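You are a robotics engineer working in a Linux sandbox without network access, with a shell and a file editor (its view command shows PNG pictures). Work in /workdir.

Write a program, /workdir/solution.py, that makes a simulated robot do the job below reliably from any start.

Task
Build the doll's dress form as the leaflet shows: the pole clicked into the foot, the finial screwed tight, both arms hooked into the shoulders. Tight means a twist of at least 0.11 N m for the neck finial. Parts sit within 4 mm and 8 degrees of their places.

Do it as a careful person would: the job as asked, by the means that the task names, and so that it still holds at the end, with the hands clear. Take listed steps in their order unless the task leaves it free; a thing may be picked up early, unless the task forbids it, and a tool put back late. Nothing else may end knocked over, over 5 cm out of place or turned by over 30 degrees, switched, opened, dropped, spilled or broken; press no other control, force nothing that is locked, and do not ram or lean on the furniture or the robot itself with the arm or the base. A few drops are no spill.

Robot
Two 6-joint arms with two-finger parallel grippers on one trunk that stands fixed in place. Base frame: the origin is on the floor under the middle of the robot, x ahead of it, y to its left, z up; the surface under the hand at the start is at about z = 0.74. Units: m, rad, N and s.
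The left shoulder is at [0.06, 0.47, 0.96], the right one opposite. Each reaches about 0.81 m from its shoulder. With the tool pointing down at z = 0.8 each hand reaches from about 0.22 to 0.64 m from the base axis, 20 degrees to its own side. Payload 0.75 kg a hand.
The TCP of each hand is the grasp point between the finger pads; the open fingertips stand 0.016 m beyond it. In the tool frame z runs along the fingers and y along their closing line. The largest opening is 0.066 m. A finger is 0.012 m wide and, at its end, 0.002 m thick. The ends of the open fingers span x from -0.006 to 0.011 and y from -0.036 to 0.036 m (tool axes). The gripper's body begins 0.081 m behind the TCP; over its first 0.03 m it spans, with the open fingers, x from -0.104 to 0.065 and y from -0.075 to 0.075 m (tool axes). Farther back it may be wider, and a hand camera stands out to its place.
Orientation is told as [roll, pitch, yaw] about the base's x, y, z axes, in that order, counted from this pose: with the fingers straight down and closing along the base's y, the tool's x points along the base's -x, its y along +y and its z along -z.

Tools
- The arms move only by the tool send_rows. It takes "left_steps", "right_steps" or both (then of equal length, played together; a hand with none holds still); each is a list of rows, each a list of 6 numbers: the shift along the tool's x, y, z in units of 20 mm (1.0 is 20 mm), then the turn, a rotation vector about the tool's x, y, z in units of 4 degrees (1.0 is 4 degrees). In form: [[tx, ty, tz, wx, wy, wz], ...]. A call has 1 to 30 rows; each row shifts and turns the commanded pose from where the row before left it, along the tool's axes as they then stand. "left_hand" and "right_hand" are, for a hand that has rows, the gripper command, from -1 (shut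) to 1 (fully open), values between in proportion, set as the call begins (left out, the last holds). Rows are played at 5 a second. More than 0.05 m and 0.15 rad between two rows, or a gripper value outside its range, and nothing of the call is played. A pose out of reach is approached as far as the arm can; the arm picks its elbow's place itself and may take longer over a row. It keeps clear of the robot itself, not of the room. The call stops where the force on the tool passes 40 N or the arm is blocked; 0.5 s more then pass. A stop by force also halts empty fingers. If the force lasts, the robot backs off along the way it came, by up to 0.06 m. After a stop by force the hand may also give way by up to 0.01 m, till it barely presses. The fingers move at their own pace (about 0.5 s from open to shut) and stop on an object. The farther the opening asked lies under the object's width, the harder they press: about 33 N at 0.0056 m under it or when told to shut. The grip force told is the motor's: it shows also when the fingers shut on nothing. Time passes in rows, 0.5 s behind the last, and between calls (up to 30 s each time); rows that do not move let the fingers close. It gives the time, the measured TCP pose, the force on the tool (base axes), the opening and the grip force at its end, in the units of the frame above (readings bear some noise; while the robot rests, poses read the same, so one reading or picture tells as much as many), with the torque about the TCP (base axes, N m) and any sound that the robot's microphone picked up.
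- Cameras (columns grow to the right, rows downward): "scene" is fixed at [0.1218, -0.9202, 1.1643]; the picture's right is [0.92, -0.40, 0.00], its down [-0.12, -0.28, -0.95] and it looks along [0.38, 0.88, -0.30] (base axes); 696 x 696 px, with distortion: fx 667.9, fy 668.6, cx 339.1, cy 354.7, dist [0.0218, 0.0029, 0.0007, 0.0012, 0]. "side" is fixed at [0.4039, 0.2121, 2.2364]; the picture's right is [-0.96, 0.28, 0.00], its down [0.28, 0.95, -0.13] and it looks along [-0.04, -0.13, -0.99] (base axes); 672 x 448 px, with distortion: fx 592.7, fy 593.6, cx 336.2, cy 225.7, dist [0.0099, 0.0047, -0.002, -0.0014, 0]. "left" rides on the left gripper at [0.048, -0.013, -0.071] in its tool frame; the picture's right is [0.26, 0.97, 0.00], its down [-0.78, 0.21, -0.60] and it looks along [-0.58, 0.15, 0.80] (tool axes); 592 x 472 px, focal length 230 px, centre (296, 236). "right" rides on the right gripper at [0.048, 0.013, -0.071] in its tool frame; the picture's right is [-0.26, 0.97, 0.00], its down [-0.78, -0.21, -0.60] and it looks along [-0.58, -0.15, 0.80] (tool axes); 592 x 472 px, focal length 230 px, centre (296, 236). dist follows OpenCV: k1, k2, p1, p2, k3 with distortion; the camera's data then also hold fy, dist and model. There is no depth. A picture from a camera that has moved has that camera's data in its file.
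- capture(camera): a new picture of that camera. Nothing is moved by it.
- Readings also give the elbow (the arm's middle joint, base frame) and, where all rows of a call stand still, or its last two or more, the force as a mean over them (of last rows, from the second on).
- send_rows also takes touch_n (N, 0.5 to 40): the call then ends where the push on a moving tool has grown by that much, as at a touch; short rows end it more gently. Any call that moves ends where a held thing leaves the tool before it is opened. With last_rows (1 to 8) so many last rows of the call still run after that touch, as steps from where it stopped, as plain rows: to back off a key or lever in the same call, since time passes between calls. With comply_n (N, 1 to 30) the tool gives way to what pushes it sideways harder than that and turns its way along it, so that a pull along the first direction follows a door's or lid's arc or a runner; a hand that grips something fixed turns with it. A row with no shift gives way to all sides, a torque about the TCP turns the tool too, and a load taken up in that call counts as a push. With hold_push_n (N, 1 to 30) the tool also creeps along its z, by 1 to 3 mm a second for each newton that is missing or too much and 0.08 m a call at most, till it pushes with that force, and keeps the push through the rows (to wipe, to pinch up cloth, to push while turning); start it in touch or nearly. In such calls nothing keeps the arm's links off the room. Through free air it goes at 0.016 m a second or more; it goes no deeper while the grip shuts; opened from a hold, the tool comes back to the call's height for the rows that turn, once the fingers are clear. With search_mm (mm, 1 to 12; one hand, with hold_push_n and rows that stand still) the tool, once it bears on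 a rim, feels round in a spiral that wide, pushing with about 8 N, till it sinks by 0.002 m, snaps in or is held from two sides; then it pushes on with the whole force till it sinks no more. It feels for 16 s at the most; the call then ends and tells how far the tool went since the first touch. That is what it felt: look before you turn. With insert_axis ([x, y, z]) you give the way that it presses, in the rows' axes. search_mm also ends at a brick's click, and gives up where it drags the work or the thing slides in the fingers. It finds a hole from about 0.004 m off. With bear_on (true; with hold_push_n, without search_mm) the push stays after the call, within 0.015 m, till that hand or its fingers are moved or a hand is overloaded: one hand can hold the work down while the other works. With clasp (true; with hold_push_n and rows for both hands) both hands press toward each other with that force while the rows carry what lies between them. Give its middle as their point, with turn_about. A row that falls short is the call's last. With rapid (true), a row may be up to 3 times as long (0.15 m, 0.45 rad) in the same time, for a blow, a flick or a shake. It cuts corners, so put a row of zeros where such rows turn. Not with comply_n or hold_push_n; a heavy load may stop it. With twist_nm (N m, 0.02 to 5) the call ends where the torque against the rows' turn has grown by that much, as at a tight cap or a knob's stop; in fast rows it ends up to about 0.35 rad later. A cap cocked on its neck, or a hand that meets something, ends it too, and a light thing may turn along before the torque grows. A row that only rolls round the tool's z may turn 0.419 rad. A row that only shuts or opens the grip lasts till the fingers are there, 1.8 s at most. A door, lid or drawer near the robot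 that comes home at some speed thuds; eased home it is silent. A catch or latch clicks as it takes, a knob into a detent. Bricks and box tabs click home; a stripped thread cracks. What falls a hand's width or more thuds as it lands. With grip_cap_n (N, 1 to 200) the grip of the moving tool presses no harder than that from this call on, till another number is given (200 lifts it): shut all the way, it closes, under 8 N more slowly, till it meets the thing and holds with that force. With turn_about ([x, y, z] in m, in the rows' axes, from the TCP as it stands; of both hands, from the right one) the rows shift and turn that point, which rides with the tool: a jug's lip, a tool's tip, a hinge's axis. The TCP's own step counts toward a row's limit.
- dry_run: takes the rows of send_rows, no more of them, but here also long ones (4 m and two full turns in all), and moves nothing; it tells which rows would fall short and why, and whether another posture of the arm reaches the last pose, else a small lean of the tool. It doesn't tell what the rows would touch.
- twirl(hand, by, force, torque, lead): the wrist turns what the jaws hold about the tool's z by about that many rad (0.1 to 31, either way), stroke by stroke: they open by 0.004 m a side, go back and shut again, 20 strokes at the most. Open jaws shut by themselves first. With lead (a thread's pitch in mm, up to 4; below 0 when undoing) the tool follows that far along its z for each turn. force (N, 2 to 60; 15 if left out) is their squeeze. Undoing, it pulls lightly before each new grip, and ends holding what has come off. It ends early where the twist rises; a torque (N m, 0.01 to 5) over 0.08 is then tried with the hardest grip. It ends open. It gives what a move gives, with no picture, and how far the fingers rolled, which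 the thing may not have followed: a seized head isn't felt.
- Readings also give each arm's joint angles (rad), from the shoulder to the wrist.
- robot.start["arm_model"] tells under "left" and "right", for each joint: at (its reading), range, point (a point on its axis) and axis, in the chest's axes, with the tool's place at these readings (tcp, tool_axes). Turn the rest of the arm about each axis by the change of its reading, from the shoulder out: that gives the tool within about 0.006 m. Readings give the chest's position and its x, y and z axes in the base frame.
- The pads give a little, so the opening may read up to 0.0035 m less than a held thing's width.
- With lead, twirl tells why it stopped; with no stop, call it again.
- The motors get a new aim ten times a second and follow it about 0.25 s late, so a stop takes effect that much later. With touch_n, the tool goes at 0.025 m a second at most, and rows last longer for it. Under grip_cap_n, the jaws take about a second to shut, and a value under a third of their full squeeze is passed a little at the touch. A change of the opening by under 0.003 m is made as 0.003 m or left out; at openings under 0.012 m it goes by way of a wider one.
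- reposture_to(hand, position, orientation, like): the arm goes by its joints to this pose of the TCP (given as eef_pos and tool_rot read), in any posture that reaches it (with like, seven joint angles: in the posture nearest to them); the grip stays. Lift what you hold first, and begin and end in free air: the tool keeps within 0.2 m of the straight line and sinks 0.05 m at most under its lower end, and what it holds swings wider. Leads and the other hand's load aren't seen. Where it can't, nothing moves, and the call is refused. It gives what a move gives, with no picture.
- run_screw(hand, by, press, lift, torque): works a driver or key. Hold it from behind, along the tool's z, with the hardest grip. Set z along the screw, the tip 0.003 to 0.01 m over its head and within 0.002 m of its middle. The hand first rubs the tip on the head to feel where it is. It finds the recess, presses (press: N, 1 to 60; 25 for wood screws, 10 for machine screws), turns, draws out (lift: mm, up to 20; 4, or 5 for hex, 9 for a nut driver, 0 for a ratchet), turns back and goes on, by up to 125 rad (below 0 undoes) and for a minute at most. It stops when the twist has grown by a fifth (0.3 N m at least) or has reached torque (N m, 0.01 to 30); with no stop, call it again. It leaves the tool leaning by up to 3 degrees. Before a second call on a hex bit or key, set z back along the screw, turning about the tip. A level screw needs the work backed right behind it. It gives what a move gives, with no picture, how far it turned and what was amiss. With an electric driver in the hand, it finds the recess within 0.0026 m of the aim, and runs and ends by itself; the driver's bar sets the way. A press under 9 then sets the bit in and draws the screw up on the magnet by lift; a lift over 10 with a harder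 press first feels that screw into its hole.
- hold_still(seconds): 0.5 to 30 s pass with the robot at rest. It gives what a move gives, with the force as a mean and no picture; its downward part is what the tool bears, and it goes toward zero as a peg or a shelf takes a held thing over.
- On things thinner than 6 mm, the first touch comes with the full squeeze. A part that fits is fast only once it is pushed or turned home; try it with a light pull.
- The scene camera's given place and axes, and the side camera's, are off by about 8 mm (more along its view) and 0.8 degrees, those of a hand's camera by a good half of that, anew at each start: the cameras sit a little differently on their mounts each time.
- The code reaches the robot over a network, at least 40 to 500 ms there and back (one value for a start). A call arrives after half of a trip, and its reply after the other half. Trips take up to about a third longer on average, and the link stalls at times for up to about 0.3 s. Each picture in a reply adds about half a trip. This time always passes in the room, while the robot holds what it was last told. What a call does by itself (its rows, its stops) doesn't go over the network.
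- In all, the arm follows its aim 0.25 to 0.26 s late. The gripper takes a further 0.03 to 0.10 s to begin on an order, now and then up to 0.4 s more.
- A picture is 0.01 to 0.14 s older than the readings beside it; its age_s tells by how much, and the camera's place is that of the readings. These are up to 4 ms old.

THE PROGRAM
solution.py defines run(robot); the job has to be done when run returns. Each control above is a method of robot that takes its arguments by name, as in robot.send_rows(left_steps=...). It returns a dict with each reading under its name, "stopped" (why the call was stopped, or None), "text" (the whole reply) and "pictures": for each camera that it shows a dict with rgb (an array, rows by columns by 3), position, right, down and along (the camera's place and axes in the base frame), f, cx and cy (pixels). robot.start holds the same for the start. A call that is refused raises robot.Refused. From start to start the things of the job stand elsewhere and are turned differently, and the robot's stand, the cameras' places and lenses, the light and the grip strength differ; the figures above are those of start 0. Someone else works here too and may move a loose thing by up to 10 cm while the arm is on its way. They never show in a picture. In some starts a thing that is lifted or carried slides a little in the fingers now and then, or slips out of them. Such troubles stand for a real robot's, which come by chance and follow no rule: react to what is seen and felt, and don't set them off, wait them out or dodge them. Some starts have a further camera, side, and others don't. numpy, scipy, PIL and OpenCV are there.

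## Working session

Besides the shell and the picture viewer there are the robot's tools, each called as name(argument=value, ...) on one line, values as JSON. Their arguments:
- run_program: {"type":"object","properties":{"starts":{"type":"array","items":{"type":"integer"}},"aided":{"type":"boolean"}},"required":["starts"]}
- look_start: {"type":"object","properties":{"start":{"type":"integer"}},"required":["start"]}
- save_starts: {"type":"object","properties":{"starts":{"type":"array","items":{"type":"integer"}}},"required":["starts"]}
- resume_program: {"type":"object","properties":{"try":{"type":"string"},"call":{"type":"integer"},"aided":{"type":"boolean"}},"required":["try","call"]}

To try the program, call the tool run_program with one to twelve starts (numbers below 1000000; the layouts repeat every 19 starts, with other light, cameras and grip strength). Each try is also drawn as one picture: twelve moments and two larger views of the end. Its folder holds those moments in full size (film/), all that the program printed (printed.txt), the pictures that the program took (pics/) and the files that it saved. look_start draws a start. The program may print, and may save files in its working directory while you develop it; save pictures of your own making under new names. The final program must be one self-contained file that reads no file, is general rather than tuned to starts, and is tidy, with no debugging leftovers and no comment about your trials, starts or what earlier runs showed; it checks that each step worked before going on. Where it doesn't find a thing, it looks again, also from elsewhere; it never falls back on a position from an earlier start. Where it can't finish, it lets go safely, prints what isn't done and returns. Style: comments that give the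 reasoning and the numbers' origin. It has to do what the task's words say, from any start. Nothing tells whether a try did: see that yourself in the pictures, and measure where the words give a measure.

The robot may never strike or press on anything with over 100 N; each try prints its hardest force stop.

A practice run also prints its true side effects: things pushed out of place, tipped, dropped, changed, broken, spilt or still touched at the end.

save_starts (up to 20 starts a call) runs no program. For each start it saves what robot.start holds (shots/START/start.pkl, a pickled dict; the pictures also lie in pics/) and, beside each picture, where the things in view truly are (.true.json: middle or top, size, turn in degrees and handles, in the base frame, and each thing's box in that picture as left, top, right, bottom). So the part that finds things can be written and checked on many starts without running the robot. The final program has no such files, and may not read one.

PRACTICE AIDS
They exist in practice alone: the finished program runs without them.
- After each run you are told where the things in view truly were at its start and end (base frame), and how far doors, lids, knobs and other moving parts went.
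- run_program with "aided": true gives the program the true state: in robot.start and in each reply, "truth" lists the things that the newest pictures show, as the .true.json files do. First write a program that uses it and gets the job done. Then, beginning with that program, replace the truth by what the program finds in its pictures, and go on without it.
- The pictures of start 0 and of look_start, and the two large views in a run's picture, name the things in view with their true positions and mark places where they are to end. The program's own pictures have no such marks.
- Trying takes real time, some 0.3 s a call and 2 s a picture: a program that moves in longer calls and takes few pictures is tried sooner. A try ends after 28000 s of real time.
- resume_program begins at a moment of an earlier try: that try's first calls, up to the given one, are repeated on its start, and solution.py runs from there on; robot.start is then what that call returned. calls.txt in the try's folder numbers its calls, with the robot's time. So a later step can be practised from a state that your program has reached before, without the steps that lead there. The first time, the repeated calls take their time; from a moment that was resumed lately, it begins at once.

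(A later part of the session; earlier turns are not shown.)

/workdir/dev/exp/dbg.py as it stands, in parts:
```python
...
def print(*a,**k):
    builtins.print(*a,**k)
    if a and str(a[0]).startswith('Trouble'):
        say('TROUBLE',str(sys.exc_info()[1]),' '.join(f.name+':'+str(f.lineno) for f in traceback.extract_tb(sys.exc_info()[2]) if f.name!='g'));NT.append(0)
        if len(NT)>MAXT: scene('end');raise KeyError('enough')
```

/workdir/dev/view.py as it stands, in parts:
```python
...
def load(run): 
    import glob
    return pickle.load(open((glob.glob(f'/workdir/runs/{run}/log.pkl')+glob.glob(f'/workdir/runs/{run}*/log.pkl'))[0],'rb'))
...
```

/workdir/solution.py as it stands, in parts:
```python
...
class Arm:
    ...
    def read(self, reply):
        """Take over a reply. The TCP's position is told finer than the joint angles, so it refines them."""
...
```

run_program(starts=[130,131,132,133,134,135,136,137,138,139,140,141])

```text
start 130: the program ran to its end; ended at 1071 s after 557 calls; force stops 0; side effects: none; picture: runs/051_start130/film.png
truly, at the start (base frame, m): dress form foot middle [0.43, 0.01, 0.754], turned -90.0 degrees; pole sleeve middle [0.574, -0.283, 0.765], turned 157.0 degrees; hip block middle [0.3, 0.195, 0.768], turned -90.0 degrees; waist disc middle [0.371, 0.337, 0.749], turned -21.0 degrees; waist block middle [0.4, 0.195, 0.759], turned -90.0 degrees; waist disc middle [0.415, 0.432, 0.744], turned -36.0 degrees; chest block middle [0.5, 0.195, 0.763], turned -90.0 degrees; shoulder block middle [0.5, 0.33, 0.755], turned -90.0 degrees; neck block middle [0.5, -0.26, 0.757], turned -90.0 degrees; padded arm middle [0.365, -0.223, 0.753], turned -90.0 degrees; padded arm middle [0.365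, -0.308, 0.753], turned -90.0 degrees; square pole middle [0.402, -0.14, 0.762], turned -90.0 degrees; neck finial middle [0.5, -0.2, 0.761], turned -90.0 degrees; form block tray middle [0.4, 0.26, 0.746], turned -90.0 degrees; form fittings tray middle [0.4, -0.24, 0.748], turned -90.0 degrees
truly, at the end (base frame, m): dress form foot middle [0.341, 0.054, 0.754], turned 3.0 degrees; pole sleeve middle [0.341, 0.054, 0.797], turned -89.0 degrees; hip block middle [0.341, 0.054, 0.844], turned 2.0 degrees; waist disc middle [0.341, 0.054, 0.872], turned -180.0 degrees; waist block middle [0.341, 0.054, 0.89], turned 2.0 degrees; waist disc middle [0.341, 0.054, 0.909], turned 2.0 degrees; chest block middle [0.341, 0.054, 0.931], turned 1.0 degrees; shoulder block middle [0.341, 0.054, 0.959], turned 1.0 degrees; neck block middle [0.341, 0.054, 0.981], turned 0.0 degrees; padded arm middle [0.296, 0.053, 0.914], turned -179.0 degrees; padded arm middle [0.386, 0.054, 0.914], turned 1.0 degrees; square pole middle [0.341, 0.054, 0.878], turned 4.0 degrees; neck finial middle [0.341, 0.054, 1.009], turned -81.0 degrees; form block tray middle [0.4, 0.26, 0.746], turned -90.0 degrees; form fittings tray middle [0.4, -0.24, 0.748], turned -90.0 degrees; bobbin case middle [0.35, -0.62, 0.747], turned -90.0 degrees

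start 131: the program ran to its end; ended at 1086 s after 579 calls; force stops 0; side effects: none; picture: runs/051_start131/film.png
truly, at the start (base frame, m): dress form foot middle [0.43, 0.01, 0.754], turned -90.0 degrees; pole sleeve middle [0.535, -0.34, 0.77], turned -74.0 degrees; hip block middle [0.3, 0.195, 0.768], turned -90.0 degrees; waist disc middle [0.313, 0.328, 0.749], turned -36.0 degrees; waist block middle [0.4, 0.195, 0.759], turned -90.0 degrees; waist disc middle [0.4, 0.33, 0.749], turned -90.0 degrees; chest block middle [0.5, 0.195, 0.763], turned -90.0 degrees; shoulder block middle [0.5, 0.33, 0.755], turned -90.0 degrees; neck block middle [0.498, -0.468, 0.752], turned -77.0 degrees; padded arm middle [0.365, -0.223, 0.753], turned -90.0 degrees; padded arm middle [0.365, -0.308, 0.753], turned -90.0 degrees; square pole middle [0.402, -0.14, 0.762], turned -90.0 degrees; neck finial middle [0.5, -0.2, 0.761], turned -90.0 degrees; form fittings tray middle [0.4, -0.24, 0.748], turned -90.0 degrees; form block tray middle [0.4, 0.26, 0.746], turned -90.0 degrees; leaflet middle [0.7, -0.248, 0.873], turned -89.0 degrees
truly, at the end (base frame, m): dress form foot middle [0.337, 0.058, 0.754], turned 1.0 degrees; pole sleeve middle [0.338, 0.058, 0.797], turned 94.0 degrees; hip block middle [0.337, 0.058, 0.845], turned 0.0 degrees; waist disc middle [0.337, 0.058, 0.872], turned 180.0 degrees; waist block middle [0.337, 0.058, 0.89], turned 1.0 degrees; waist disc middle [0.337, 0.058, 0.909], turned 0.0 degrees; chest block middle [0.337, 0.058, 0.931], turned 0.0 degrees; shoulder block middle [0.338, 0.058, 0.959], turned 0.0 degrees; neck block middle [0.337, 0.058, 0.981], turned 89.0 degrees; padded arm middle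 [0.382, 0.058, 0.914], turned 0.0 degrees; padded arm middle [0.293, 0.059, 0.914], turned 180.0 degrees; square pole middle [0.337, 0.058, 0.878], turned 1.0 degrees; neck finial middle [0.337, 0.058, 1.009], turned -112.0 degrees; form block tray middle [0.4, 0.26, 0.746], turned -90.0 degrees; form fittings tray middle [0.4, -0.24, 0.748], turned -90.0 degrees; bobbin case middle [0.35, -0.62, 0.747], turned -90.0 degrees
Trouble: the neck slipped out of the fingers.

start 132: the program ran to its end; ended at 1107 s after 572 calls; force stops 0; side effects: none; picture: runs/051_start132/film.png
truly, at the start (base frame, m): dress form foot middle [0.43, 0.06, 0.754], turned -90.0 degrees; pole sleeve middle [0.588, -0.205, 0.765], turned -163.0 degrees; hip block middle [0.3, 0.245, 0.768], turned -90.0 degrees; waist disc middle [0.3, 0.38, 0.749], turned -90.0 degrees; waist block middle [0.4, 0.245, 0.759], turned -90.0 degrees; waist disc middle [0.376, 0.409, 0.749], turned 51.0 degrees; chest block middle [0.5, 0.245, 0.763], turned -90.0 degrees; shoulder block middle [0.5, 0.38, 0.755], turned -90.0 degrees; neck block middle [0.52, -0.228, 0.757], turned 10.0 degrees; padded arm middle [0.365, -0.173, 0.753], turned -90.0 degrees; padded arm middle [0.365, -0.258, 0.753], turned -90.0 degrees; square pole middle [0.402, -0.09, 0.762], turned -90.0 degrees; neck finial middle [0.5, -0.15, 0.761], turned -90.0 degrees; form block tray middle [0.4, 0.31, 0.746], turned -90.0 degrees; form fittings tray middle [0.4, -0.19, 0.748], turned -90.0 degrees; leaflet middle [0.732, -0.223, 0.873], turned -87.0 degrees
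truly, at the end (base frame, m): dress form foot middle [0.346, 0.088, 0.754], turned 5.0 degrees; pole sleeve middle [0.346, 0.088, 0.797], turned 3.0 degrees; hip block middle [0.346, 0.088, 0.844], turned -178.0 degrees; waist disc middle [0.346, 0.088, 0.872], turned 2.0 degrees; waist block middle [0.346, 0.088, 0.89], turned 3.0 degrees; waist disc middle [0.346, 0.088, 0.909], turned -179.0 degrees; chest block middle [0.346, 0.088, 0.931], turned 1.0 degrees; shoulder block middle [0.346, 0.088, 0.959], turned 1.0 degrees; neck block middle [0.346, 0.088, 0.981], turned -179.0 degrees; padded arm middle [0.39, 0.088, 0.914], turned 1.0 degrees; padded arm middle [0.301, 0.088, 0.914], turned -179.0 degrees; square pole middle [0.346, 0.088, 0.878], turned 96.0 degrees; neck finial middle [0.346, 0.088, 1.009], turned -81.0 degrees; form block tray middle [0.4, 0.31, 0.746], turned -90.0 degrees; form fittings tray middle [0.4, -0.19, 0.748], turned -90.0 degrees; bobbin case middle [0.35, -0.57, 0.747], turned -90.0 degrees

start 133: the program ran to its end; ended at 1217 s after 587 calls; force stops 0; side effects: none; picture: runs/051_start133/film.png
truly, at the start (base frame, m): dress form foot middle [0.43, 0.06, 0.754], turned -90.0 degrees; pole sleeve middle [0.524, -0.291, 0.77], turned 80.0 degrees; hip block middle [0.3, 0.245, 0.768], turned -90.0 degrees; waist disc middle [0.3, 0.38, 0.749], turned -90.0 degrees; waist block middle [0.4, 0.245, 0.759], turned -90.0 degrees; waist disc middle [0.421, 0.375, 0.749], turned -115.0 degrees; chest block middle [0.5, 0.245, 0.763], turned -90.0 degrees; shoulder block middle [0.5, 0.38, 0.755], turned -90.0 degrees; neck block middle [0.5, -0.21, 0.757], turned -90.0 degrees; padded arm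 middle [0.365, -0.173, 0.753], turned -90.0 degrees; padded arm middle [0.365, -0.258, 0.753], turned -90.0 degrees; square pole middle [0.402, -0.09, 0.762], turned -90.0 degrees; neck finial middle [0.5, -0.15, 0.761], turned -90.0 degrees; form block tray middle [0.4, 0.31, 0.746], turned -90.0 degrees; form fittings tray middle [0.4, -0.19, 0.748], turned -90.0 degrees
truly, at the end (base frame, m): dress form foot middle [0.334, 0.08, 0.754], turned 3.0 degrees; pole sleeve middle [0.334, 0.08, 0.797], turned -177.0 degrees; hip block middle [0.334, 0.08, 0.844], turned 2.0 degrees; waist disc middle [0.334, 0.08, 0.872], turned 0.0 degrees; waist block middle [0.334, 0.08, 0.89], turned 1.0 degrees; waist disc middle [0.335, 0.08, 0.909], turned 1.0 degrees; chest block middle [0.335, 0.08, 0.931], turned 1.0 degrees; shoulder block middle [0.335, 0.08, 0.959], turned 0.0 degrees; neck block middle [0.334, 0.08, 0.981], turned 0.0 degrees; padded arm middle [0.29, 0.08, 0.914], turned -180.0 degrees; padded arm middle [0.379, 0.08, 0.914], turned 0.0 degrees; square pole middle [0.334, 0.08, 0.878], turned 92.0 degrees; neck finial middle [0.334, 0.08, 1.009], turned -37.0 degrees; form block tray middle [0.4, 0.31, 0.746], turned -90.0 degrees; form fittings tray middle [0.4, -0.19, 0.748], turned -90.0 degrees; bobbin case middle [0.35, -0.57, 0.747], turned -90.0 degrees

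start 134: the program ran to its end; ended at 1020 s after 536 calls; force stops 0; side effects: none; picture: runs/051_start134/film.png
truly, at the start (base frame, m): dress form foot middle [0.43, 0.01, 0.754], turned -90.0 degrees; pole sleeve middle [0.582, -0.277, 0.765], turned -15.0 degrees; hip block middle [0.3, 0.195, 0.768], turned -90.0 degrees; waist disc middle [0.341, 0.337, 0.749], turned 38.0 degrees; waist block middle [0.4, 0.195, 0.759], turned -90.0 degrees; waist disc middle [0.404, 0.433, 0.744], turned -176.0 degrees; chest block middle [0.5, 0.195, 0.763], turned -90.0 degrees; shoulder block middle [0.498, 0.309, 0.755], turned 28.0 degrees; neck block middle [0.493, -0.279, 0.757], turned 42.0 degrees; padded arm middle [0.365, -0.223, 0.753], turned -90.0 degrees; padded arm middle [0.365, -0.308, 0.753], turned -90.0 degrees; square pole middle [0.402, -0.14, 0.762], turned -90.0 degrees; neck finial middle [0.5, -0.2, 0.761], turned -90.0 degrees; form block tray middle [0.4, 0.26, 0.746], turned -90.0 degrees; form fittings tray middle [0.4, -0.24, 0.748], turned -90.0 degrees
truly, at the end (base frame, m): dress form foot middle [0.352, 0.051, 0.754], turned 5.0 degrees; pole sleeve middle [0.352, 0.05, 0.797], turned 93.0 degrees; hip block middle [0.352, 0.051, 0.844], turned 3.0 degrees; waist disc middle [0.352, 0.051, 0.872], turned -177.0 degrees; waist block middle [0.352, 0.051, 0.89], turned 2.0 degrees; waist disc middle [0.352, 0.051, 0.909], turned 177.0 degrees; chest block middle [0.352, 0.051, 0.931], turned 2.0 degrees; shoulder block middle [0.352, 0.051, 0.959], turned 2.0 degrees; neck block middle [0.352, 0.05, 0.981], turned -179.0 degrees; padded arm middle [0.307, 0.048, 0.914], turned -178.0 degrees;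 padded arm middle [0.396, 0.053, 0.914], turned 2.0 degrees; square pole middle [0.352, 0.051, 0.878], turned 4.0 degrees; neck finial middle [0.352, 0.051, 1.009], turned -109.0 degrees; form block tray middle [0.4, 0.26, 0.746], turned -90.0 degrees; form fittings tray middle [0.4, -0.24, 0.748], turned -90.0 degrees; bobbin case middle [0.35, -0.62, 0.747], turned -90.0 degrees

start 135: the program ran to its end; ended at 1222 s after 643 calls; force stops 0; side effects: none; picture: runs/051_start135/film.png
truly, at the start (base frame, m): dress form foot middle [0.48, 0.01, 0.754], turned -90.0 degrees; pole sleeve middle [0.631, -0.392, 0.765], turned 12.0 degrees; hip block middle [0.35, 0.195, 0.768], turned -90.0 degrees; waist disc middle [0.36, 0.336, 0.749], turned 158.0 degrees; waist block middle [0.45, 0.195, 0.759], turned -90.0 degrees; waist disc middle [0.461, 0.327, 0.749], turned 59.0 degrees; chest block middle [0.55, 0.195, 0.763], turned -90.0 degrees; shoulder block middle [0.55, 0.33, 0.755], turned -90.0 degrees; neck block middle [0.643, -0.331, 0.752], turned -19.0 degrees; padded arm middle [0.415, -0.223, 0.753], turned -90.0 degrees; padded arm middle [0.415, -0.308, 0.753], turned -90.0 degrees; square pole middle [0.452, -0.14, 0.762], turned -90.0 degrees; neck finial middle [0.55, -0.2, 0.761], turned -90.0 degrees; form fittings tray middle [0.45, -0.24, 0.748], turned -90.0 degrees; form block tray middle [0.45, 0.26, 0.746], turned -90.0 degrees
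truly, at the end (base frame, m): dress form foot middle [0.345, 0.06, 0.754], turned 3.0 degrees; pole sleeve middle [0.345, 0.06, 0.797], turned -179.0 degrees; hip block middle [0.345, 0.059, 0.844], turned 0.0 degrees; waist disc middle [0.345, 0.06, 0.872], turned 0.0 degrees; waist block middle [0.345, 0.06, 0.89], turned 1.0 degrees; waist disc middle [0.346, 0.059, 0.909], turned -179.0 degrees; chest block middle [0.345, 0.06, 0.931], turned 1.0 degrees; shoulder block middle [0.345, 0.06, 0.959], turned 0.0 degrees; neck block middle [0.345, 0.06, 0.981], turned 90.0 degrees; padded arm middle [0.39, 0.061, 0.914], turned 0.0 degrees; padded arm middle [0.301, 0.059, 0.914], turned -180.0 degrees; square pole middle [0.345, 0.06, 0.878], turned 3.0 degrees; neck finial middle [0.345, 0.06, 1.009], turned -88.0 degrees; form block tray middle [0.451, 0.262, 0.746], turned -90.0 degrees; form fittings tray middle [0.45, -0.24, 0.748], turned -90.0 degrees; bobbin cover middle [0.495, -0.625, 0.758], turned -90.0 degrees
Trouble: the hip slipped out of the fingers.

start 136: the program ran to its end; ended at 917 s after 519 calls; force stops 0; side effects: none; picture: runs/051_start136/film.png
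truly, at the start (base frame, m): dress form foot middle [0.43, 0.01, 0.754], turned -90.0 degrees; pole sleeve middle [0.494, -0.347, 0.77], turned -105.0 degrees; hip block middle [0.297, 0.216, 0.768], turned -89.0 degrees; waist disc middle [0.299, 0.328, 0.749], turned 89.0 degrees; waist block middle [0.397, 0.218, 0.759], turned -89.0 degrees; waist disc middle [0.401, 0.377, 0.749], turned 136.0 degrees; chest block middle [0.497, 0.219, 0.763], turned -89.0 degrees; shoulder block middle [0.496, 0.354, 0.755], turned -89.0 degrees; neck block middle [0.514, -0.423, 0.752], turned -122.0 degrees; padded arm middle [0.365, -0.222, 0.753], turned -90.0 degrees; padded arm middle [0.365, -0.307, 0.753], turned -90.0 degrees; square pole middle [0.402, -0.14, 0.762], turned -90.0 degrees; neck finial middle [0.5, -0.2, 0.761], turned -90.0 degrees; form block tray middle [0.397, 0.283, 0.746], turned -89.0 degrees; form fittings tray middle [0.4, -0.24, 0.748], turned -90.0 degrees
truly, at the end (base frame, m): dress form foot middle [0.328, 0.077, 0.754], turned 0.0 degrees; pole sleeve middle [0.328, 0.078, 0.797], turned 0.0 degrees; hip block middle [0.329, 0.078, 0.844], turned 180.0 degrees; waist disc middle [0.328, 0.078, 0.872], turned 179.0 degrees; waist block middle [0.328, 0.077, 0.89], turned 1.0 degrees; waist disc middle [0.329, 0.077, 0.909], turned -180.0 degrees; chest block middle [0.328, 0.077, 0.931], turned -1.0 degrees; shoulder block middle [0.328, 0.077, 0.959], turned 0.0 degrees; neck block middle [0.328, 0.077, 0.981], turned -1.0 degrees; padded arm middle [0.373, 0.078, 0.914], turned 0.0 degrees; padded arm middle [0.284, 0.077, 0.914], turned 180.0 degrees; square pole middle [0.328, 0.077, 0.878], turned 1.0 degrees; neck finial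 middle [0.328, 0.077, 1.009], turned -94.0 degrees; form block tray middle [0.397, 0.284, 0.746], turned -89.0 degrees; form fittings tray middle [0.4, -0.24, 0.748], turned -90.0 degrees; leaflet middle [0.693, -0.299, 0.873], turned -90.0 degrees

start 137: the program ran to its end; ended at 1035 s after 580 calls; force stops 0; side effects: none; picture: runs/051_start137/film.png
truly, at the start (base frame, m): dress form foot middle [0.43, 0.01, 0.754], turned -90.0 degrees; pole sleeve middle [0.599, -0.242, 0.765], turned -10.0 degrees; hip block middle [0.3, 0.195, 0.768], turned -90.0 degrees; waist disc middle [0.316, 0.346, 0.749], turned 73.0 degrees; waist block middle [0.4, 0.195, 0.759], turned -90.0 degrees; waist disc middle [0.428, 0.346, 0.749], turned 100.0 degrees; chest block middle [0.5, 0.195, 0.763], turned -90.0 degrees; shoulder block middle [0.5, 0.33, 0.755], turned -90.0 degrees; neck block middle [0.5, -0.26, 0.757], turned -90.0 degrees; padded arm middle [0.365, -0.223, 0.753], turned -90.0 degrees; padded arm middle [0.365, -0.308, 0.753], turned -90.0 degrees; square pole middle [0.402, -0.14, 0.762], turned -90.0 degrees; neck finial middle [0.5, -0.2, 0.761], turned -90.0 degrees; form fittings tray middle [0.4, -0.24, 0.748], turned -90.0 degrees; form block tray middle [0.4, 0.26, 0.746], turned -90.0 degrees
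truly, at the end (base frame, m): dress form foot middle [0.355, 0.047, 0.754], turned 5.0 degrees; pole sleeve middle [0.354, 0.047, 0.797], turned 93.0 degrees; hip block middle [0.355, 0.047, 0.844], turned 3.0 degrees; waist disc middle [0.355, 0.047, 0.909], turned -177.0 degrees; waist block middle [0.355, 0.047, 0.89], turned 2.0 degrees; waist disc middle [0.355, 0.047, 0.872], turned -178.0 degrees; chest block middle [0.355, 0.047, 0.931], turned 3.0 degrees; shoulder block middle [0.355, 0.047, 0.959], turned 2.0 degrees; neck block middle [0.355, 0.047, 0.981], turned 2.0 degrees; padded arm middle [0.4, 0.049, 0.914], turned 2.0 degrees; padded arm middle [0.31, 0.045, 0.914], turned -178.0 degrees; square pole middle [0.355, 0.047, 0.878], turned 5.0 degrees; neck finial middle [0.355, 0.047, 1.009], turned -41.0 degrees; form block tray middle [0.4, 0.26, 0.746], turned -90.0 degrees; form fittings tray middle [0.4, -0.24, 0.748], turned -90.0 degrees; bobbin case middle [0.35, -0.62, 0.747], turned -90.0 degrees

start 138: the program ran to its end; ended at 1014 s after 549 calls; force stops 0; side effects: none; picture: runs/051_start138/film.png
truly, at the start (base frame, m): dress form foot middle [0.43, 0.01, 0.754], turned -90.0 degrees; pole sleeve middle [0.583, -0.356, 0.765], turned -13.0 degrees; hip block middle [0.3, 0.195, 0.768], turned -90.0 degrees; waist disc middle [0.335, 0.425, 0.744], turned -166.0 degrees; waist block middle [0.4, 0.195, 0.759], turned -90.0 degrees; waist disc middle [0.326, 0.327, 0.749], turned -145.0 degrees; chest block middle [0.5, 0.195, 0.763], turned -90.0 degrees; shoulder block middle [0.5, 0.33, 0.755], turned -90.0 degrees; neck block middle [0.52, -0.464, 0.752], turned 46.0 degrees; padded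 arm middle [0.365, -0.222, 0.753], turned -90.0 degrees; padded arm middle [0.365, -0.307, 0.753], turned -90.0 degrees; square pole middle [0.402, -0.14, 0.762], turned -90.0 degrees; neck finial middle [0.5, -0.2, 0.761], turned -90.0 degrees; form fittings tray middle [0.4, -0.24, 0.748], turned -90.0 degrees; form block tray middle [0.4, 0.26, 0.746], turned -90.0 degrees
truly, at the end (base frame, m): dress form foot middle [0.335, 0.056, 0.754], turned 2.0 degrees; pole sleeve middle [0.335, 0.056, 0.797], turned 90.0 degrees; hip block middle [0.335, 0.056, 0.844], turned 1.0 degrees; waist disc middle [0.335, 0.056, 0.909], turned -180.0 degrees; waist block middle [0.335, 0.056, 0.89], turned 2.0 degrees; waist disc middle [0.335, 0.056, 0.872], turned -1.0 degrees; chest block middle [0.335, 0.056, 0.931], turned 0.0 degrees; shoulder block middle [0.335, 0.056, 0.959], turned 0.0 degrees; neck block middle [0.335, 0.056, 0.981], turned 179.0 degrees; padded arm middle [0.379, 0.057, 0.914], turned 0.0 degrees; padded arm middle [0.29, 0.056, 0.914], turned -180.0 degrees; square pole middle [0.335, 0.056, 0.878], turned 2.0 degrees; neck finial middle [0.335, 0.056, 1.009], turned -96.0 degrees; form block tray middle [0.401, 0.263, 0.746], turned -90.0 degrees; form fittings tray middle [0.4, -0.24, 0.748], turned -90.0 degrees; bobbin case middle [0.35, -0.62, 0.747], turned -90.0 degrees

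start 139: the program ran to its end; ended at 1280 s after 563 calls; force stops 0; side effects: none; picture: runs/051_start139/film.png
truly, at the start (base frame, m): dress form foot middle [0.43, 0.01, 0.754], turned -90.0 degrees; pole sleeve middle [0.492, -0.362, 0.77], turned 101.0 degrees; hip block middle [0.3, 0.195, 0.768], turned -90.0 degrees; waist disc middle [0.282, 0.312, 0.749], turned -81.0 degrees; waist block middle [0.4, 0.195, 0.759], turned -90.0 degrees; waist disc middle [0.375, 0.362, 0.749], turned -170.0 degrees; chest block middle [0.5, 0.195, 0.763], turned -90.0 degrees; shoulder block middle [0.5, 0.33, 0.755], turned -90.0 degrees; neck block middle [0.485, -0.262, 0.757], turned -90.0 degrees; padded arm middle [0.35, -0.225, 0.753], turned -90.0 degrees; padded arm middle [0.35, -0.31, 0.753], turned -90.0 degrees; square pole middle [0.386, -0.142, 0.762], turned -90.0 degrees; neck finial middle [0.484, -0.202, 0.761], turned -90.0 degrees; form block tray middle [0.4, 0.26, 0.746], turned -90.0 degrees; form fittings tray middle [0.385, -0.242, 0.748], turned -90.0 degrees
truly, at the end (base frame, m): dress form foot middle [0.331, 0.058, 0.754], turned 0.0 degrees; pole sleeve middle [0.331, 0.059, 0.797], turned -179.0 degrees; hip block middle [0.33, 0.058, 0.844], turned 0.0 degrees; waist disc middle [0.33, 0.058, 0.872], turned -180.0 degrees; waist block middle [0.331, 0.058, 0.89], turned 0.0 degrees; waist disc middle [0.331, 0.058, 0.909], turned -180.0 degrees; chest block middle [0.331, 0.058, 0.931], turned 0.0 degrees; shoulder block middle [0.331, 0.058, 0.959], turned 0.0 degrees; neck block middle [0.331, 0.058, 0.981], turned -1.0 degrees; padded arm middle [0.286, 0.059, 0.914], turned 180.0 degrees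; padded arm middle [0.375, 0.058, 0.914], turned 0.0 degrees; square pole middle [0.331, 0.058, 0.878], turned 2.0 degrees; neck finial middle [0.331, 0.058, 1.009], turned -116.0 degrees; form block tray middle [0.4, 0.26, 0.746], turned -90.0 degrees; form fittings tray middle [0.385, -0.242, 0.748], turned -90.0 degrees; bobbin case middle [0.35, -0.62, 0.747], turned -90.0 degrees
Trouble: the hip has moved.

start 140: the program ran to its end; ended at 1051 s after 553 calls; force stops 0; side effects: none; picture: runs/051_start140/film.png
truly, at the start (base frame, m): dress form foot middle [0.38, 0.01, 0.754], turned -90.0 degrees; pole sleeve middle [0.494, -0.438, 0.765], turned -107.0 degrees; hip block middle [0.25, 0.195, 0.768], turned -90.0 degrees; waist disc middle [0.268, 0.369, 0.749], turned 3.0 degrees; waist block middle [0.35, 0.195, 0.759], turned -90.0 degrees; waist disc middle [0.324, 0.293, 0.749], turned -4.0 degrees; chest block middle [0.45, 0.195, 0.763], turned -90.0 degrees; shoulder block middle [0.45, 0.33, 0.755], turned -90.0 degrees; neck block middle [0.526, -0.328, 0.752], turned -140.0 degrees; padded arm middle [0.315, -0.222, 0.753], turned -90.0 degrees; padded arm middle [0.315, -0.307, 0.753], turned -90.0 degrees; square pole middle [0.352, -0.14, 0.762], turned -90.0 degrees; neck finial middle [0.45, -0.2, 0.761], turned -90.0 degrees; form block tray middle [0.35, 0.26, 0.746], turned -90.0 degrees; form fittings tray middle [0.35, -0.24, 0.748], turned -90.0 degrees
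truly, at the end (base frame, m): dress form foot middle [0.335, 0.058, 0.754], turned 2.0 degrees; pole sleeve middle [0.335, 0.059, 0.797], turned 1.0 degrees; hip block middle [0.335, 0.058, 0.844], turned -179.0 degrees; waist disc middle [0.335, 0.059, 0.909], turned -179.0 degrees; waist block middle [0.334, 0.058, 0.89], turned 2.0 degrees; waist disc middle [0.334, 0.058, 0.872], turned -179.0 degrees; chest block middle [0.335, 0.058, 0.931], turned 1.0 degrees; shoulder block middle [0.335, 0.059, 0.959], turned 1.0 degrees; neck block middle [0.335, 0.058, 0.981], turned -89.0 degrees; padded arm middle [0.379, 0.06, 0.914], turned 1.0 degrees; padded arm middle [0.29, 0.059, 0.914], turned -179.0 degrees; square pole middle [0.335, 0.058, 0.878], turned 2.0 degrees; neck finial middle [0.335, 0.058, 1.009], turned -110.0 degrees; form block tray middle [0.35, 0.26, 0.746], turned -90.0 degrees; form fittings tray middle [0.349, -0.24, 0.748], turned -90.0 degrees; leaflet middle [0.68, -0.23, 0.873], turned -86.0 degrees

start 141: the program ran to its end; ended at 1151 s after 569 calls; force stops 0; side effects: none; picture: runs/051_start141/film.png
truly, at the start (base frame, m): dress form foot middle [0.43, 0.11, 0.754], turned -90.0 degrees; pole sleeve middle [0.515, -0.174, 0.77], turned -154.0 degrees; hip block middle [0.3, 0.295, 0.768], turned -90.0 degrees; waist disc middle [0.3, 0.43, 0.749], turned -90.0 degrees; waist block middle [0.4, 0.295, 0.759], turned -90.0 degrees; waist disc middle [0.346, 0.533, 0.744], turned -171.0 degrees; chest block middle [0.5, 0.295, 0.763], turned -90.0 degrees; shoulder block middle [0.5, 0.43, 0.755], turned -90.0 degrees; neck block middle [0.583, -0.254, 0.752], turned 164.0 degrees; padded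 arm middle [0.365, -0.123, 0.753], turned -90.0 degrees; padded arm middle [0.365, -0.208, 0.753], turned -90.0 degrees; square pole middle [0.402, -0.04, 0.762], turned -90.0 degrees; neck finial middle [0.5, -0.1, 0.761], turned -90.0 degrees; form block tray middle [0.4, 0.36, 0.746], turned -90.0 degrees; form fittings tray middle [0.4, -0.14, 0.748], turned -90.0 degrees
truly, at the end (base frame, m): dress form foot middle [0.337, 0.099, 0.754], turned 3.0 degrees; pole sleeve middle [0.337, 0.099, 0.797], turned 2.0 degrees; hip block middle [0.337, 0.099, 0.844], turned 1.0 degrees; waist disc middle [0.337, 0.099, 0.872], turned 1.0 degrees; waist block middle [0.337, 0.099, 0.89], turned 0.0 degrees; waist disc middle [0.337, 0.099, 0.909], turned 177.0 degrees; chest block middle [0.337, 0.099, 0.931], turned 1.0 degrees; shoulder block middle [0.337, 0.099, 0.959], turned 1.0 degrees; neck block middle [0.337, 0.099, 0.981], turned -1.0 degrees; padded arm middle [0.382, 0.099, 0.914], turned 1.0 degrees; padded arm middle [0.292, 0.098, 0.914], turned -179.0 degrees; square pole middle [0.337, 0.099, 0.878], turned 93.0 degrees; neck finial middle [0.337, 0.099, 1.009], turned -115.0 degrees; form block tray middle [0.4, 0.36, 0.746], turned -90.0 degrees; form fittings tray middle [0.4, -0.14, 0.748], turned -90.0 degrees; bobbin case middle [0.35, -0.52, 0.747], turned -90.0 degrees
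```

```bash
cd /workdir/dev; ls /workdir/runs/051_start134; cat > t26.py <<'E'
import sys,glob,pickle,numpy as np
N=['square pole','dress form foot','pole sleeve','hip block','waist disc','waist block','chest block','shoulder block','neck block']
for d in sorted(sum([glob.glob(f'/workdir/runs/{r}*') for r in sys.argv[1:]],[])):
    try: L=pickle.load(open(d+'/log.pkl','rb'))
    except Exception as e: continue
    last=None;seq={}
    for s in L['shots']:
        t=s.get('truth')
        if not t: continue
        t=t['things'] if isinstance(t,dict) else t
        P=[x for x in t if x['name']=='square pole' and x['centre'][2]>.87 and x['centre'][2]<.88]
        if not P: continue
        for x in t:
            if x['name']=='waist disc' and np.hypot(*(np.array(x['centre'])-P[0]['centre'])[:2])<.003 and min(abs(x['centre'][2]-.872),abs(x['centre'][2]-.909))<.002:
                k='up' if x['centre'][2]>.89 else 'lo';y=int(round((x['yaw']-P[0]['yaw']+45)%90-45))
                q=seq.setdefault(k,[])
                if not q or q[-1][1]!=y: q.append((s['tag'].split()[0][:4],y))
    if seq: print(d.split('/')[-1],*[k+' '+' '.join('%s%+d'%e for e in v) for k,v in seq.items()],sep=' | ')
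E
python3 t26.py 04
```

```text
calls.txt
film
film.png
pics
printed.txt
solution.py
040_start47 | lo fini-3 stro-2 | up fini-2 stro-1 step-2
041_start45 | lo uppe-1 | up uppe-3Traceback (most recent call last):
  File "/workdir/dev/t26.py", line 17, in <module>
    if not q or q[-1][1]!=y: q.append((s['tag'].split()[0][:4],y))
                                       ~~~~~~~~~~~~~~~~^^^
IndexError: list index out of range
```

View /workdir/runs/051_start134/film.png

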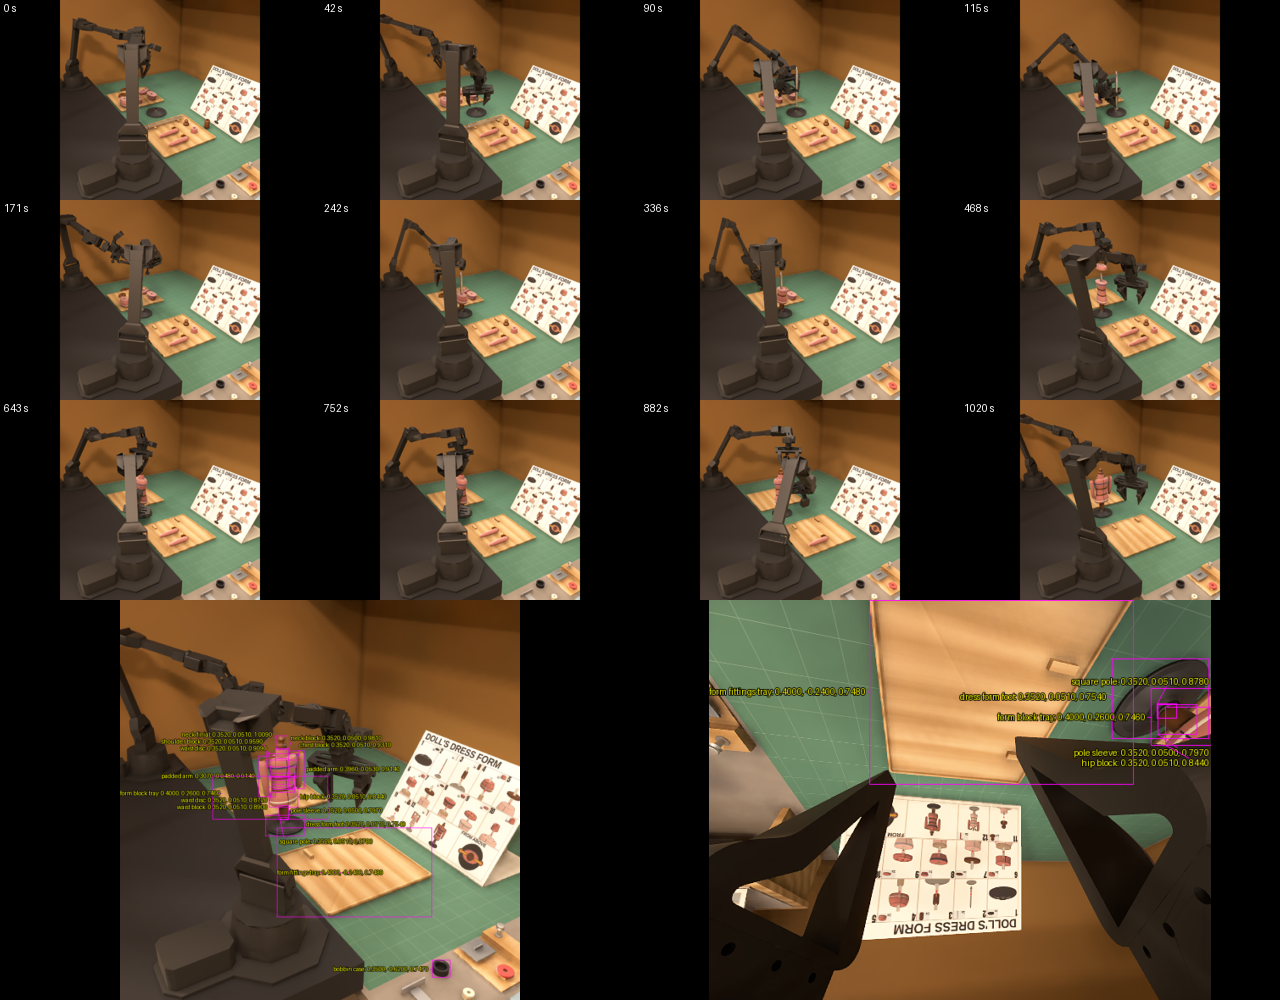

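```bash
cd /workdir/dev; sed -i "s/s\['tag'\].split()\[0\]\[:4\]/(s['tag']+' -').split()[0][:4]/" t26.py; python3 t26.py 03 04
```

```text
030_start4 | up -+0 stro-1 stro-2 --1 | lo --1 stro+0 stro-1 stro+0 stro-1 stro-2
031_start4 | up pinn+0 stro-1 stro-2 stro-1 stro-2 | lo pinn-1 stro-2 stro-1 stro-2
032_start13 | lo lowe-1 fini-2 | up uppe-1 ches+0 fini-2 firs-1 firs-2
032_start14 | lo lowe+0 fini-1 firs-2 seco-1 seco-2 seco-1 seco-2 seco-1 seco-2 firs-1 | up uppe+0 fini-1 firs-2 seco-1 seco-2 firs-1
032_start6 | lo lowe-1 fini-2 firs-3 firs-2 | up uppe+2 fini+1 firs+0 firs+1
033_start12 | lo lowe-1 fini-2 firs-3 | up uppe-1 fini-2 firs-3 seco-4
033_start16 | lo lowe-1 wais+1 fini-1 firs-2 seco-3 | up uppe-2 fini-3 firs-4 seco-5
033_start17 | lo lowe+0 fini-1 firs-3 | up uppe+0 fini-2 firs-3 seco-4
033_start9 | lo lowe-2 fini-3 firs-5 | up uppe-2 fini-3 firs-5 firs-4 seco-6
034_start18 | lo lowe-2 ches-3 shou-2 fini-3 firs-5 seco-4 | up uppe-3 shou-2 fini-3 firs-6
034_start19 | lo lowe+3 fini+2 firs+0 | up uppe-2 firs-5
034_start20 | lo lowe-1 firs-7 seco-5 | up uppe+1 fini+2 fini+1 firs-5 seco-3
034_start21 | lo lowe+0 fini-1 | up uppe-1 fini-2 seco-4
034_start22 | lo lowe+0 fini-2 firs+0 seco-3 | up uppe+0 shou-1 neck+0 fini-2 firs+0 seco-3
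034_start24 | lo lowe+0
034_start26 | lo lowe+1
034_start29 | lo lowe-1 fini-2 seco-5 | up uppe+1 fini+0 firs-1 seco-4
035_start23 | lo lowe+1 wais+2 shou+1 fini+0 firs-4 | up uppe+2 fini+0 firs-4 seco-5 seco-4
035_start24 | lo lowe-1 fini-2 firs-3 seco-2 | up uppe+0 fini-2 firs-3 firs-2
035_start25 | lo lowe+1 ches+0 firs+1 seco-2 | up uppe-1 seco-4 seco-3
035_start26 | lo lowe-1 fini-2 fini-3 fini-2 seco-5 | up uppe+3 ches+2 fini+1 fini+0 fini+1 seco-2
035_start27 | lo lowe-3 fini-4 firs-3 seco-5 | up uppe-2 fini-3 seco-5 seco-4
035_start30 | lo lowe+0 neck+1 fini-1 firs+0 firs+1 seco-1 | up uppe+0 fini-1 firs-2 firs-1 firs+0 firs+1 firs+0 firs+1 seco-2
035_start32 | lo lowe-2 wais-1 fini-2 firs-3 | up uppe-1 ches+0 fini-2 firs-3
035_start34 | lo lowe+0 uppe-1 neck+0 fini-2 firs-4 | up uppe-1 neck+0 fini-2 firs-4
036_start38 | lo lowe-2 wais-1 fini-2 firs-4 | up uppe-2 fini-3 firs-5 firs-4 seco-5
036_start39 | lo lowe+0 fini-2 firs-3 seco-4 | up uppe-1 ches+0 fini-3 firs-4 seco-5
036_start40 | lo lowe+0 fini-1 firs+0 seco-1 | up uppe+0 fini-1 firs+0 seco-1
036_start41 | lo lowe+0 fini-1 firs-2 seco-3 | up uppe-1 fini-2 seco-3
036_start45 | lo lowe-1 fini-2 firs-4 | up uppe+0 fini-2 firs-4 seco-5
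036_start47 | lo lowe-3 firs-4 firs-3 | up uppe-2 fini-3
036_start48 | lo lowe+1 fini-1 | up uppe+4 fini+2 firs+3 seco+1
036_start49 | lo lowe+2 fini+0 firs-1 | up uppe-2 fini-4 firs-5
037_start47 | lo fini-3 stro-2 stro-3 stro-2 step-3 step-2 step-3 step-2 undo-3 | up fini-2 stro-1 stro-2 stro-1 step-2 step-1 step-2 step-1 undo-2
038_start47 | lo --3 stro-2 step-3 step-4 undo-3 undo-2 undo-1 undo+0 undo+1 | up --2 stro-1 step-2 step-3 step-4 undo-3 undo-2 undo-1 undo+0 undo+1
039_start47 | lo --3 base-4 base-3 undo-2 undo-1 undo+0 undo-1 undo+0 undo+1 | up --3 base-4 base-3 undo-2 undo-1 undo+0 undo+1 undo+2
040_start47 | lo fini-3 stro-2 | up fini-2 stro-1 step-2
041_start45 | lo uppe-1 | up uppe-3
042_start47 | lo --3 cw-2 | up --2 cw-3 cw-2
043_start50 | lo lowe+0 fini-3 firs-5 seco-6 | up uppe+2 fini-1 firs-3 seco-4
043_start51 | lo lowe+0 fini-2 seco-5 | up uppe+2 fini+0 seco-4
043_start52 | lo lowe+1 fini+0 firs-1 seco-2 | up uppe+1 fini-1 seco-3
043_start53 | lo lowe+0 fini-2 firs-5 | up uppe+2 fini+0 firs-4
043_start55 | lo lowe+1 fini-3 firs-4 seco-3 | up uppe+3 fini-2 firs-3 seco-2
044_start54 | lo lowe+1 fini-1 seco-2 | up uppe+1 shou+2 neck+1 fini-1 seco-2
044_start56 | lo lowe-3 wais-2 fini-4 firs-5 | up uppe+1 fini-1 fini-2
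044_start61 | lo lowe+1 fini-2 seco-1 | up uppe+1 fini-2 firs-1
044_start62 | lo lowe-1 fini-3 firs-4 firs-3 | up uppe-2 ches-1 fini-3 firs-4
044_start63 | lo lowe-1 fini+0 fini-4 | up uppe+1 fini+2 fini-3
044_start65 | lo lowe+0 fini+1 fini-2 | up uppe+0 fini-3 firs-2
046_start106 | lo lowe+0 fini-3 seco-2 | up uppe+0 fini-3 firs-2
```

```bash
cd /workdir/dev; cat > t27.py <<'E'
import sys,glob,pickle,numpy as np
N=[('dress form foot',.754),('pole sleeve',.797),('hip block',.844),('waist disc',.872),('waist block',.89),('waist disc',.909),('chest block',.931),('shoulder block',.959),('neck block',.981)]
for d in sorted(sum([glob.glob(f'/workdir/runs/{r}*') for r in sys.argv[1:]],[])):
    try: L=pickle.load(open(d+'/log.pkl','rb'))
    except Exception as e: continue
    first={};last={}
    for s in L['shots']:
        t=s.get('truth')
        if not t: continue
        t=t['things'] if isinstance(t,dict) else t
        P=[x for x in t if x['name']=='square pole' and .87<x['centre'][2]<.88]
        if not P: continue
        F=[x for x in t if x['name']=='neck finial' and x['centre'][2]>1.0135 and x['centre'][2]<1.017]
        for x in t:
            for i,(n,z) in enumerate(N):
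                if x['name']==n and np.hypot(*(np.array(x['centre'])-P[0]['centre'])[:2])<.003 and abs(x['centre'][2]-z)<.002:
                    y=int(round((x['yaw']-P[0]['yaw']+45)%90-45));last[i]=y
                    if F or i not in first: first[i]=y
    if len(last)==9: print(d.split('/')[-1],'SKEW' in open(d+'/solution.py').read(),'set',' '.join('%+d'%first[i] for i in range(9)),' end',' '.join('%+d'%last[i] for i in range(9)))
E
python3 t27.py 033 034 035 036 043 044 046
```

```text
033_start12 False set +0 +0 +0 -1 +0 -1 -1 +0 +1  end +0 -2 -3 -3 -3 -4 -4 -3 -3
033_start16 False set +1 +1 -1 +1 -2 -2 -2 -2 -2  end +0 -1 -4 -3 -5 -5 -5 -6 -5
033_start17 False set +0 +0 +1 +0 +1 +0 +1 +1 +0  end -1 -2 -3 -3 -3 -4 -3 -4 -4
033_start9 False set +0 -4 -1 -2 -2 -2 -2 -1 +1  end +0 -5 -5 -5 -5 -6 -6 -5 -4
034_start18 False set -1 -3 -2 -2 -3 -2 -2 +2 +0  end -1 -4 -4 -4 -6 -6 -6 -2 -4
034_start19 False set -1 -1 -1 +3 +0 -2 -2 +1 -1  end +0 +1 -4 +0 -3 -5 -5 -3 -4
034_start20 False set +1 -1 -1 -1 -1 +2 +0 +0 +0  end +0 +1 -5 -5 -5 -3 -5 -5 -5
034_start21 False set +0 -1 +0 +0 +0 -1 -1 -1 +0  end +0 -1 -1 -1 -1 -4 -4 -4 -4
034_start22 False set -1 +0 -1 +0 -1 +0 +0 +0 -1  end -1 -3 -4 -3 -4 -3 -4 -4 -4
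034_start29 False set -1 +2 +1 -1 +0 +1 +0 +1 +0  end -1 -2 -3 -5 -3 -4 -5 -4 -5
035_start23 False set +0 -1 +1 +1 +2 +2 +2 +2 +1  end +0 +0 -4 -4 -4 -4 -4 -4 -5
035_start24 False set +0 -1 -1 -1 -2 +0 -1 -1 -1  end +1 -1 -2 -2 -4 -2 -3 -3 -3
035_start25 False set +0 -2 -2 +0 -2 -1 -1 -2 -2  end -1 -4 -4 -2 -4 -3 -4 -4 -3
035_start26 False set +1 -3 -1 -1 +1 +2 -1 -1 -1  end +1 -5 -5 -5 -2 -2 -5 -5 -4
035_start27 False set -1 -4 -2 -3 -3 -2 -3 -1 -1  end -1 -5 -4 -5 -5 -4 -6 -3 -4
035_start30 False set +0 +0 +0 +1 +1 +0 +1 +0 +3  end +0 +0 -2 -1 -1 -2 -1 -2 +0
035_start32 False set +0 -1 -1 -1 -1 +0 -1 -2 +0  end +0 -3 -3 -3 -3 -3 -4 -5 -4
035_start34 False set +1 +2 +0 +0 +0 +0 +1 -1 -2  end +1 +2 -4 -4 -4 -4 -4 -5 -5
036_start38 False set +0 +0 -1 -1 +0 -2 -1 +0 +0  end +0 +0 -4 -4 -3 -5 -5 -4 -5
036_start39 False set +0 +0 -1 +0 -2 +0 -1 -2 +0  end +0 -4 -5 -4 -7 -5 -6 -6 -5
036_start40 False set +0 -1 -2 +0 -2 +0 -2 -1 +2  end +0 -1 -2 -1 -3 -1 -4 -2 -1
036_start41 False set -1 +0 -2 +0 +0 -1 -1 +0 +0  end -1 -1 -4 -3 -3 -3 -3 -3 -3
036_start45 False set +0 +0 -1 -1 -2 +0 +0 +0 +0  end -1 -3 -4 -4 -6 -5 -5 -5 -5
036_start47 False set -1 -3 -3 -3 +1 -2 -2 -3 -1  end +0 -3 -3 -3 +1 -3 -4 -4 -2
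036_start48 False set +0 +0 -1 +1 -1 +4 -2 -2 -2  end +0 -2 -3 -1 -3 +1 -5 -5 -3
036_start49 False set -1 -1 -1 +2 -1 -2 -1 -1 +0  end -1 -3 -5 -1 -4 -5 -5 -5 -4
043_start50 True set +1 +1 +2 +0 +0 +2 +1 +1 +0  end +0 -4 -4 -6 -6 -4 -5 -5 -6
043_start51 True set +0 +0 +2 +0 +2 +2 +2 +0 +0  end +0 -2 -3 -5 -4 -4 -4 -6 -6
043_start52 True set -2 +1 +1 +1 +1 +1 +1 -1 +0  end -2 -2 -2 -2 -2 -3 -3 -4 -4
043_start53 True set -1 +1 +0 +0 +2 +2 +0 +0 +0  end -1 +1 -5 -5 -4 -4 -5 -5 -6
043_start55 True set +0 +3 +2 +1 +4 +3 +2 +2 +1  end +0 -1 -2 -3 +0 -2 -4 -4 -5
044_start54 True set +0 +0 +1 +1 +1 +1 +1 +1 +0  end +0 -2 -2 -2 -2 -2 -2 -3 -3
044_start56 True set -1 +2 +1 -2 +0 +1 +1 +0 +0  end -1 +0 -2 -5 -3 -2 -2 -3 -3
044_start61 True set +0 -1 +0 +1 +1 +1 +0 +0 +0  end +0 -2 -2 -1 -1 -1 -2 -2 -2
044_start62 True set +0 +1 +1 -1 -3 -1 -3 -3 -3  end +0 -1 -1 -3 -5 -4 -5 -5 -5
044_start63 True set +0 +1 +2 +0 +2 +2 +1 +1 +0  end +0 -2 -3 -4 -3 -3 -3 -3 -4
044_start65 True set -1 +0 +1 +1 +1 +0 +0 +0 +0  end -1 -2 -2 -2 -1 -2 -2 -2 -3
046_start106 True set -1 +1 +1 +0 +0 +0 -2 -2 +0  end +0 +0 -2 -2 -3 -2 -4 -4 -3
```

```bash
cd /workdir/runs; head -5 051_start131/calls.txt | cut -c1-300; grep -n -i -E "stop|left the|slip" 051_start131/calls.txt 051_start135/calls.txt 045_start108/calls.txt | cut -c1-300 | head; grep -h -i -E "STOPPED|slipped" 0*/dbg.txt | cut -c1-170 | sort | awk '{$1="";$2="";print}' | sort | uniq -c | sort -rn | head -30
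```

```text
1 0.8 s reposture_to
2 1.6 s reposture_to
3 4.8 s send_rows
4 5.0 s capture
5 7.5 s send_rows
     15   STOPPED stopped in row 3 (left hand): the torque grew by the amount asked; the commanded pose is now the measured one
     11   STOPPED stopped in row 4 (left hand): the held thing left the tool; the commanded pose is now the measured one
      7   STOPPED stopped in row 3 (left hand): the held thing left the tool; the commanded pose is now the measured one
      6   STOPPED stopped in row 6 (left hand): the held thing left the tool; the commanded pose is now the measured one
      6   STOPPED stopped in row 5 (left hand): the held thing left the tool; the commanded pose is now the measured one
      5   STOPPED stopped in row 3 (left hand): the force on the tool passed its limit at 40 N (the readings are from after the stop); the commanded pose is now the measu
      4   STOPPED stopped in row 2 (left hand): the torque grew by the amount asked; the commanded pose is now the measured one
      3   free_hands ('the left hand was stopped on its way', 'build:1617 thread:1449 fetch:1343 prepare:1253 put:1281 travel:1053 follow:1660 follow:916')
      3   STOPPED stopped in row 3 (right hand): the force on the tool passed its limit at 40 N (the readings are from after the stop); the commanded pose is now the measu
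      3   STOPPED stopped in row 2 (left hand): the force on the tool passed its limit at 40 N (the readings are from after the stop); the commanded pose is now the measu
      2   STOPPED stopped in row 16 (left hand): the force on the tool passed its limit at 40 N (the readings are from after the stop); the commanded pose is now the meas
      2   STOPPED stopped in row 10 (left hand): the torque grew by the amount asked; the commanded pose is now the measured one
      1   free_hands ('the left hand was stopped on its way', 'build:1711 thread:1515 fetch:1407 pick:1298 trim:957 follow:1754 follow:929')
      1   free_hands ('the left hand was stopped on its way', 'build:1617 thread:1449 fetch:1346 pick:1267 trim:944 follow:1660 follow:916')
      1   free_hands ('the hip slipped out of the fingers', 'build:1693 thread:1504 fetch:1397 pick:1300 glide:940 follow:1736 follow:924 send:897')
      1   free_hands ('the hip slipped out of the fingers', 'build:1693 thread:1504 fetch:1394 prepare:1275 pick:1300 glide:940 follow:1736 follow:924 send:897')
      1   free_hands ('the hip slipped out of the fingers', 'build:1617 thread:1449 fetch:1347 travel:1053 follow:1660 follow:914 send:887')
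      1   free_hands ('the chest slipped out of the fingers', 'build:1666 thread:1494 fetch:1387 pick:1295 glide:940 follow:1709 follow:924 send:897')
      1   TROUBLE the upper disc slipped out of the fingers build:1796 thread:1586 fetch:1475 travel:1087 follow:1833 follow:948 send:921
      1   TROUBLE the second arm slipped out of the fingers build:1803 hook:1732 fetch:1479 travel:1088 follow:1840 follow:949 send:922
      1   TROUBLE the hip slipped out of the fingers build:1791 thread:1582 fetch:1470 pick:1366 glide:961 follow:1828 follow:945 send:918
      1   TROUBLE the hip slipped out of the fingers build:1791 thread:1582 fetch:1467 prepare:1341 pick:1366 glide:961 follow:1828 follow:945 send:918
      1   STOPPED stopped in row 9 (left hand): the torque grew by the amount asked; the commanded pose is now the measured one
      1   STOPPED stopped in row 9 (left hand): the held thing left the tool; the commanded pose is now the measured one
      1   STOPPED stopped in row 8 (left hand): the torque grew by the amount asked; the commanded pose is now the measured one
      1   STOPPED stopped in row 7 (left hand): the torque grew by the amount asked; the commanded pose is now the measured one
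      1   STOPPED stopped in row 7 (left hand): the held thing left the tool; the commanded pose is now the measured one
      1   STOPPED stopped in row 6 (left hand): the torque grew by the amount asked; the commanded pose is now the measured one
      1   STOPPED stopped in row 6 (left hand): the force on the tool passed its limit at 42 N (the readings are from after the stop); the commanded pose is now the measu
      1   STOPPED stopped in row 5 (left hand): the force on the tool passed its limit at 50 N (the readings are from after the stop); the commanded pose is now the measu
```

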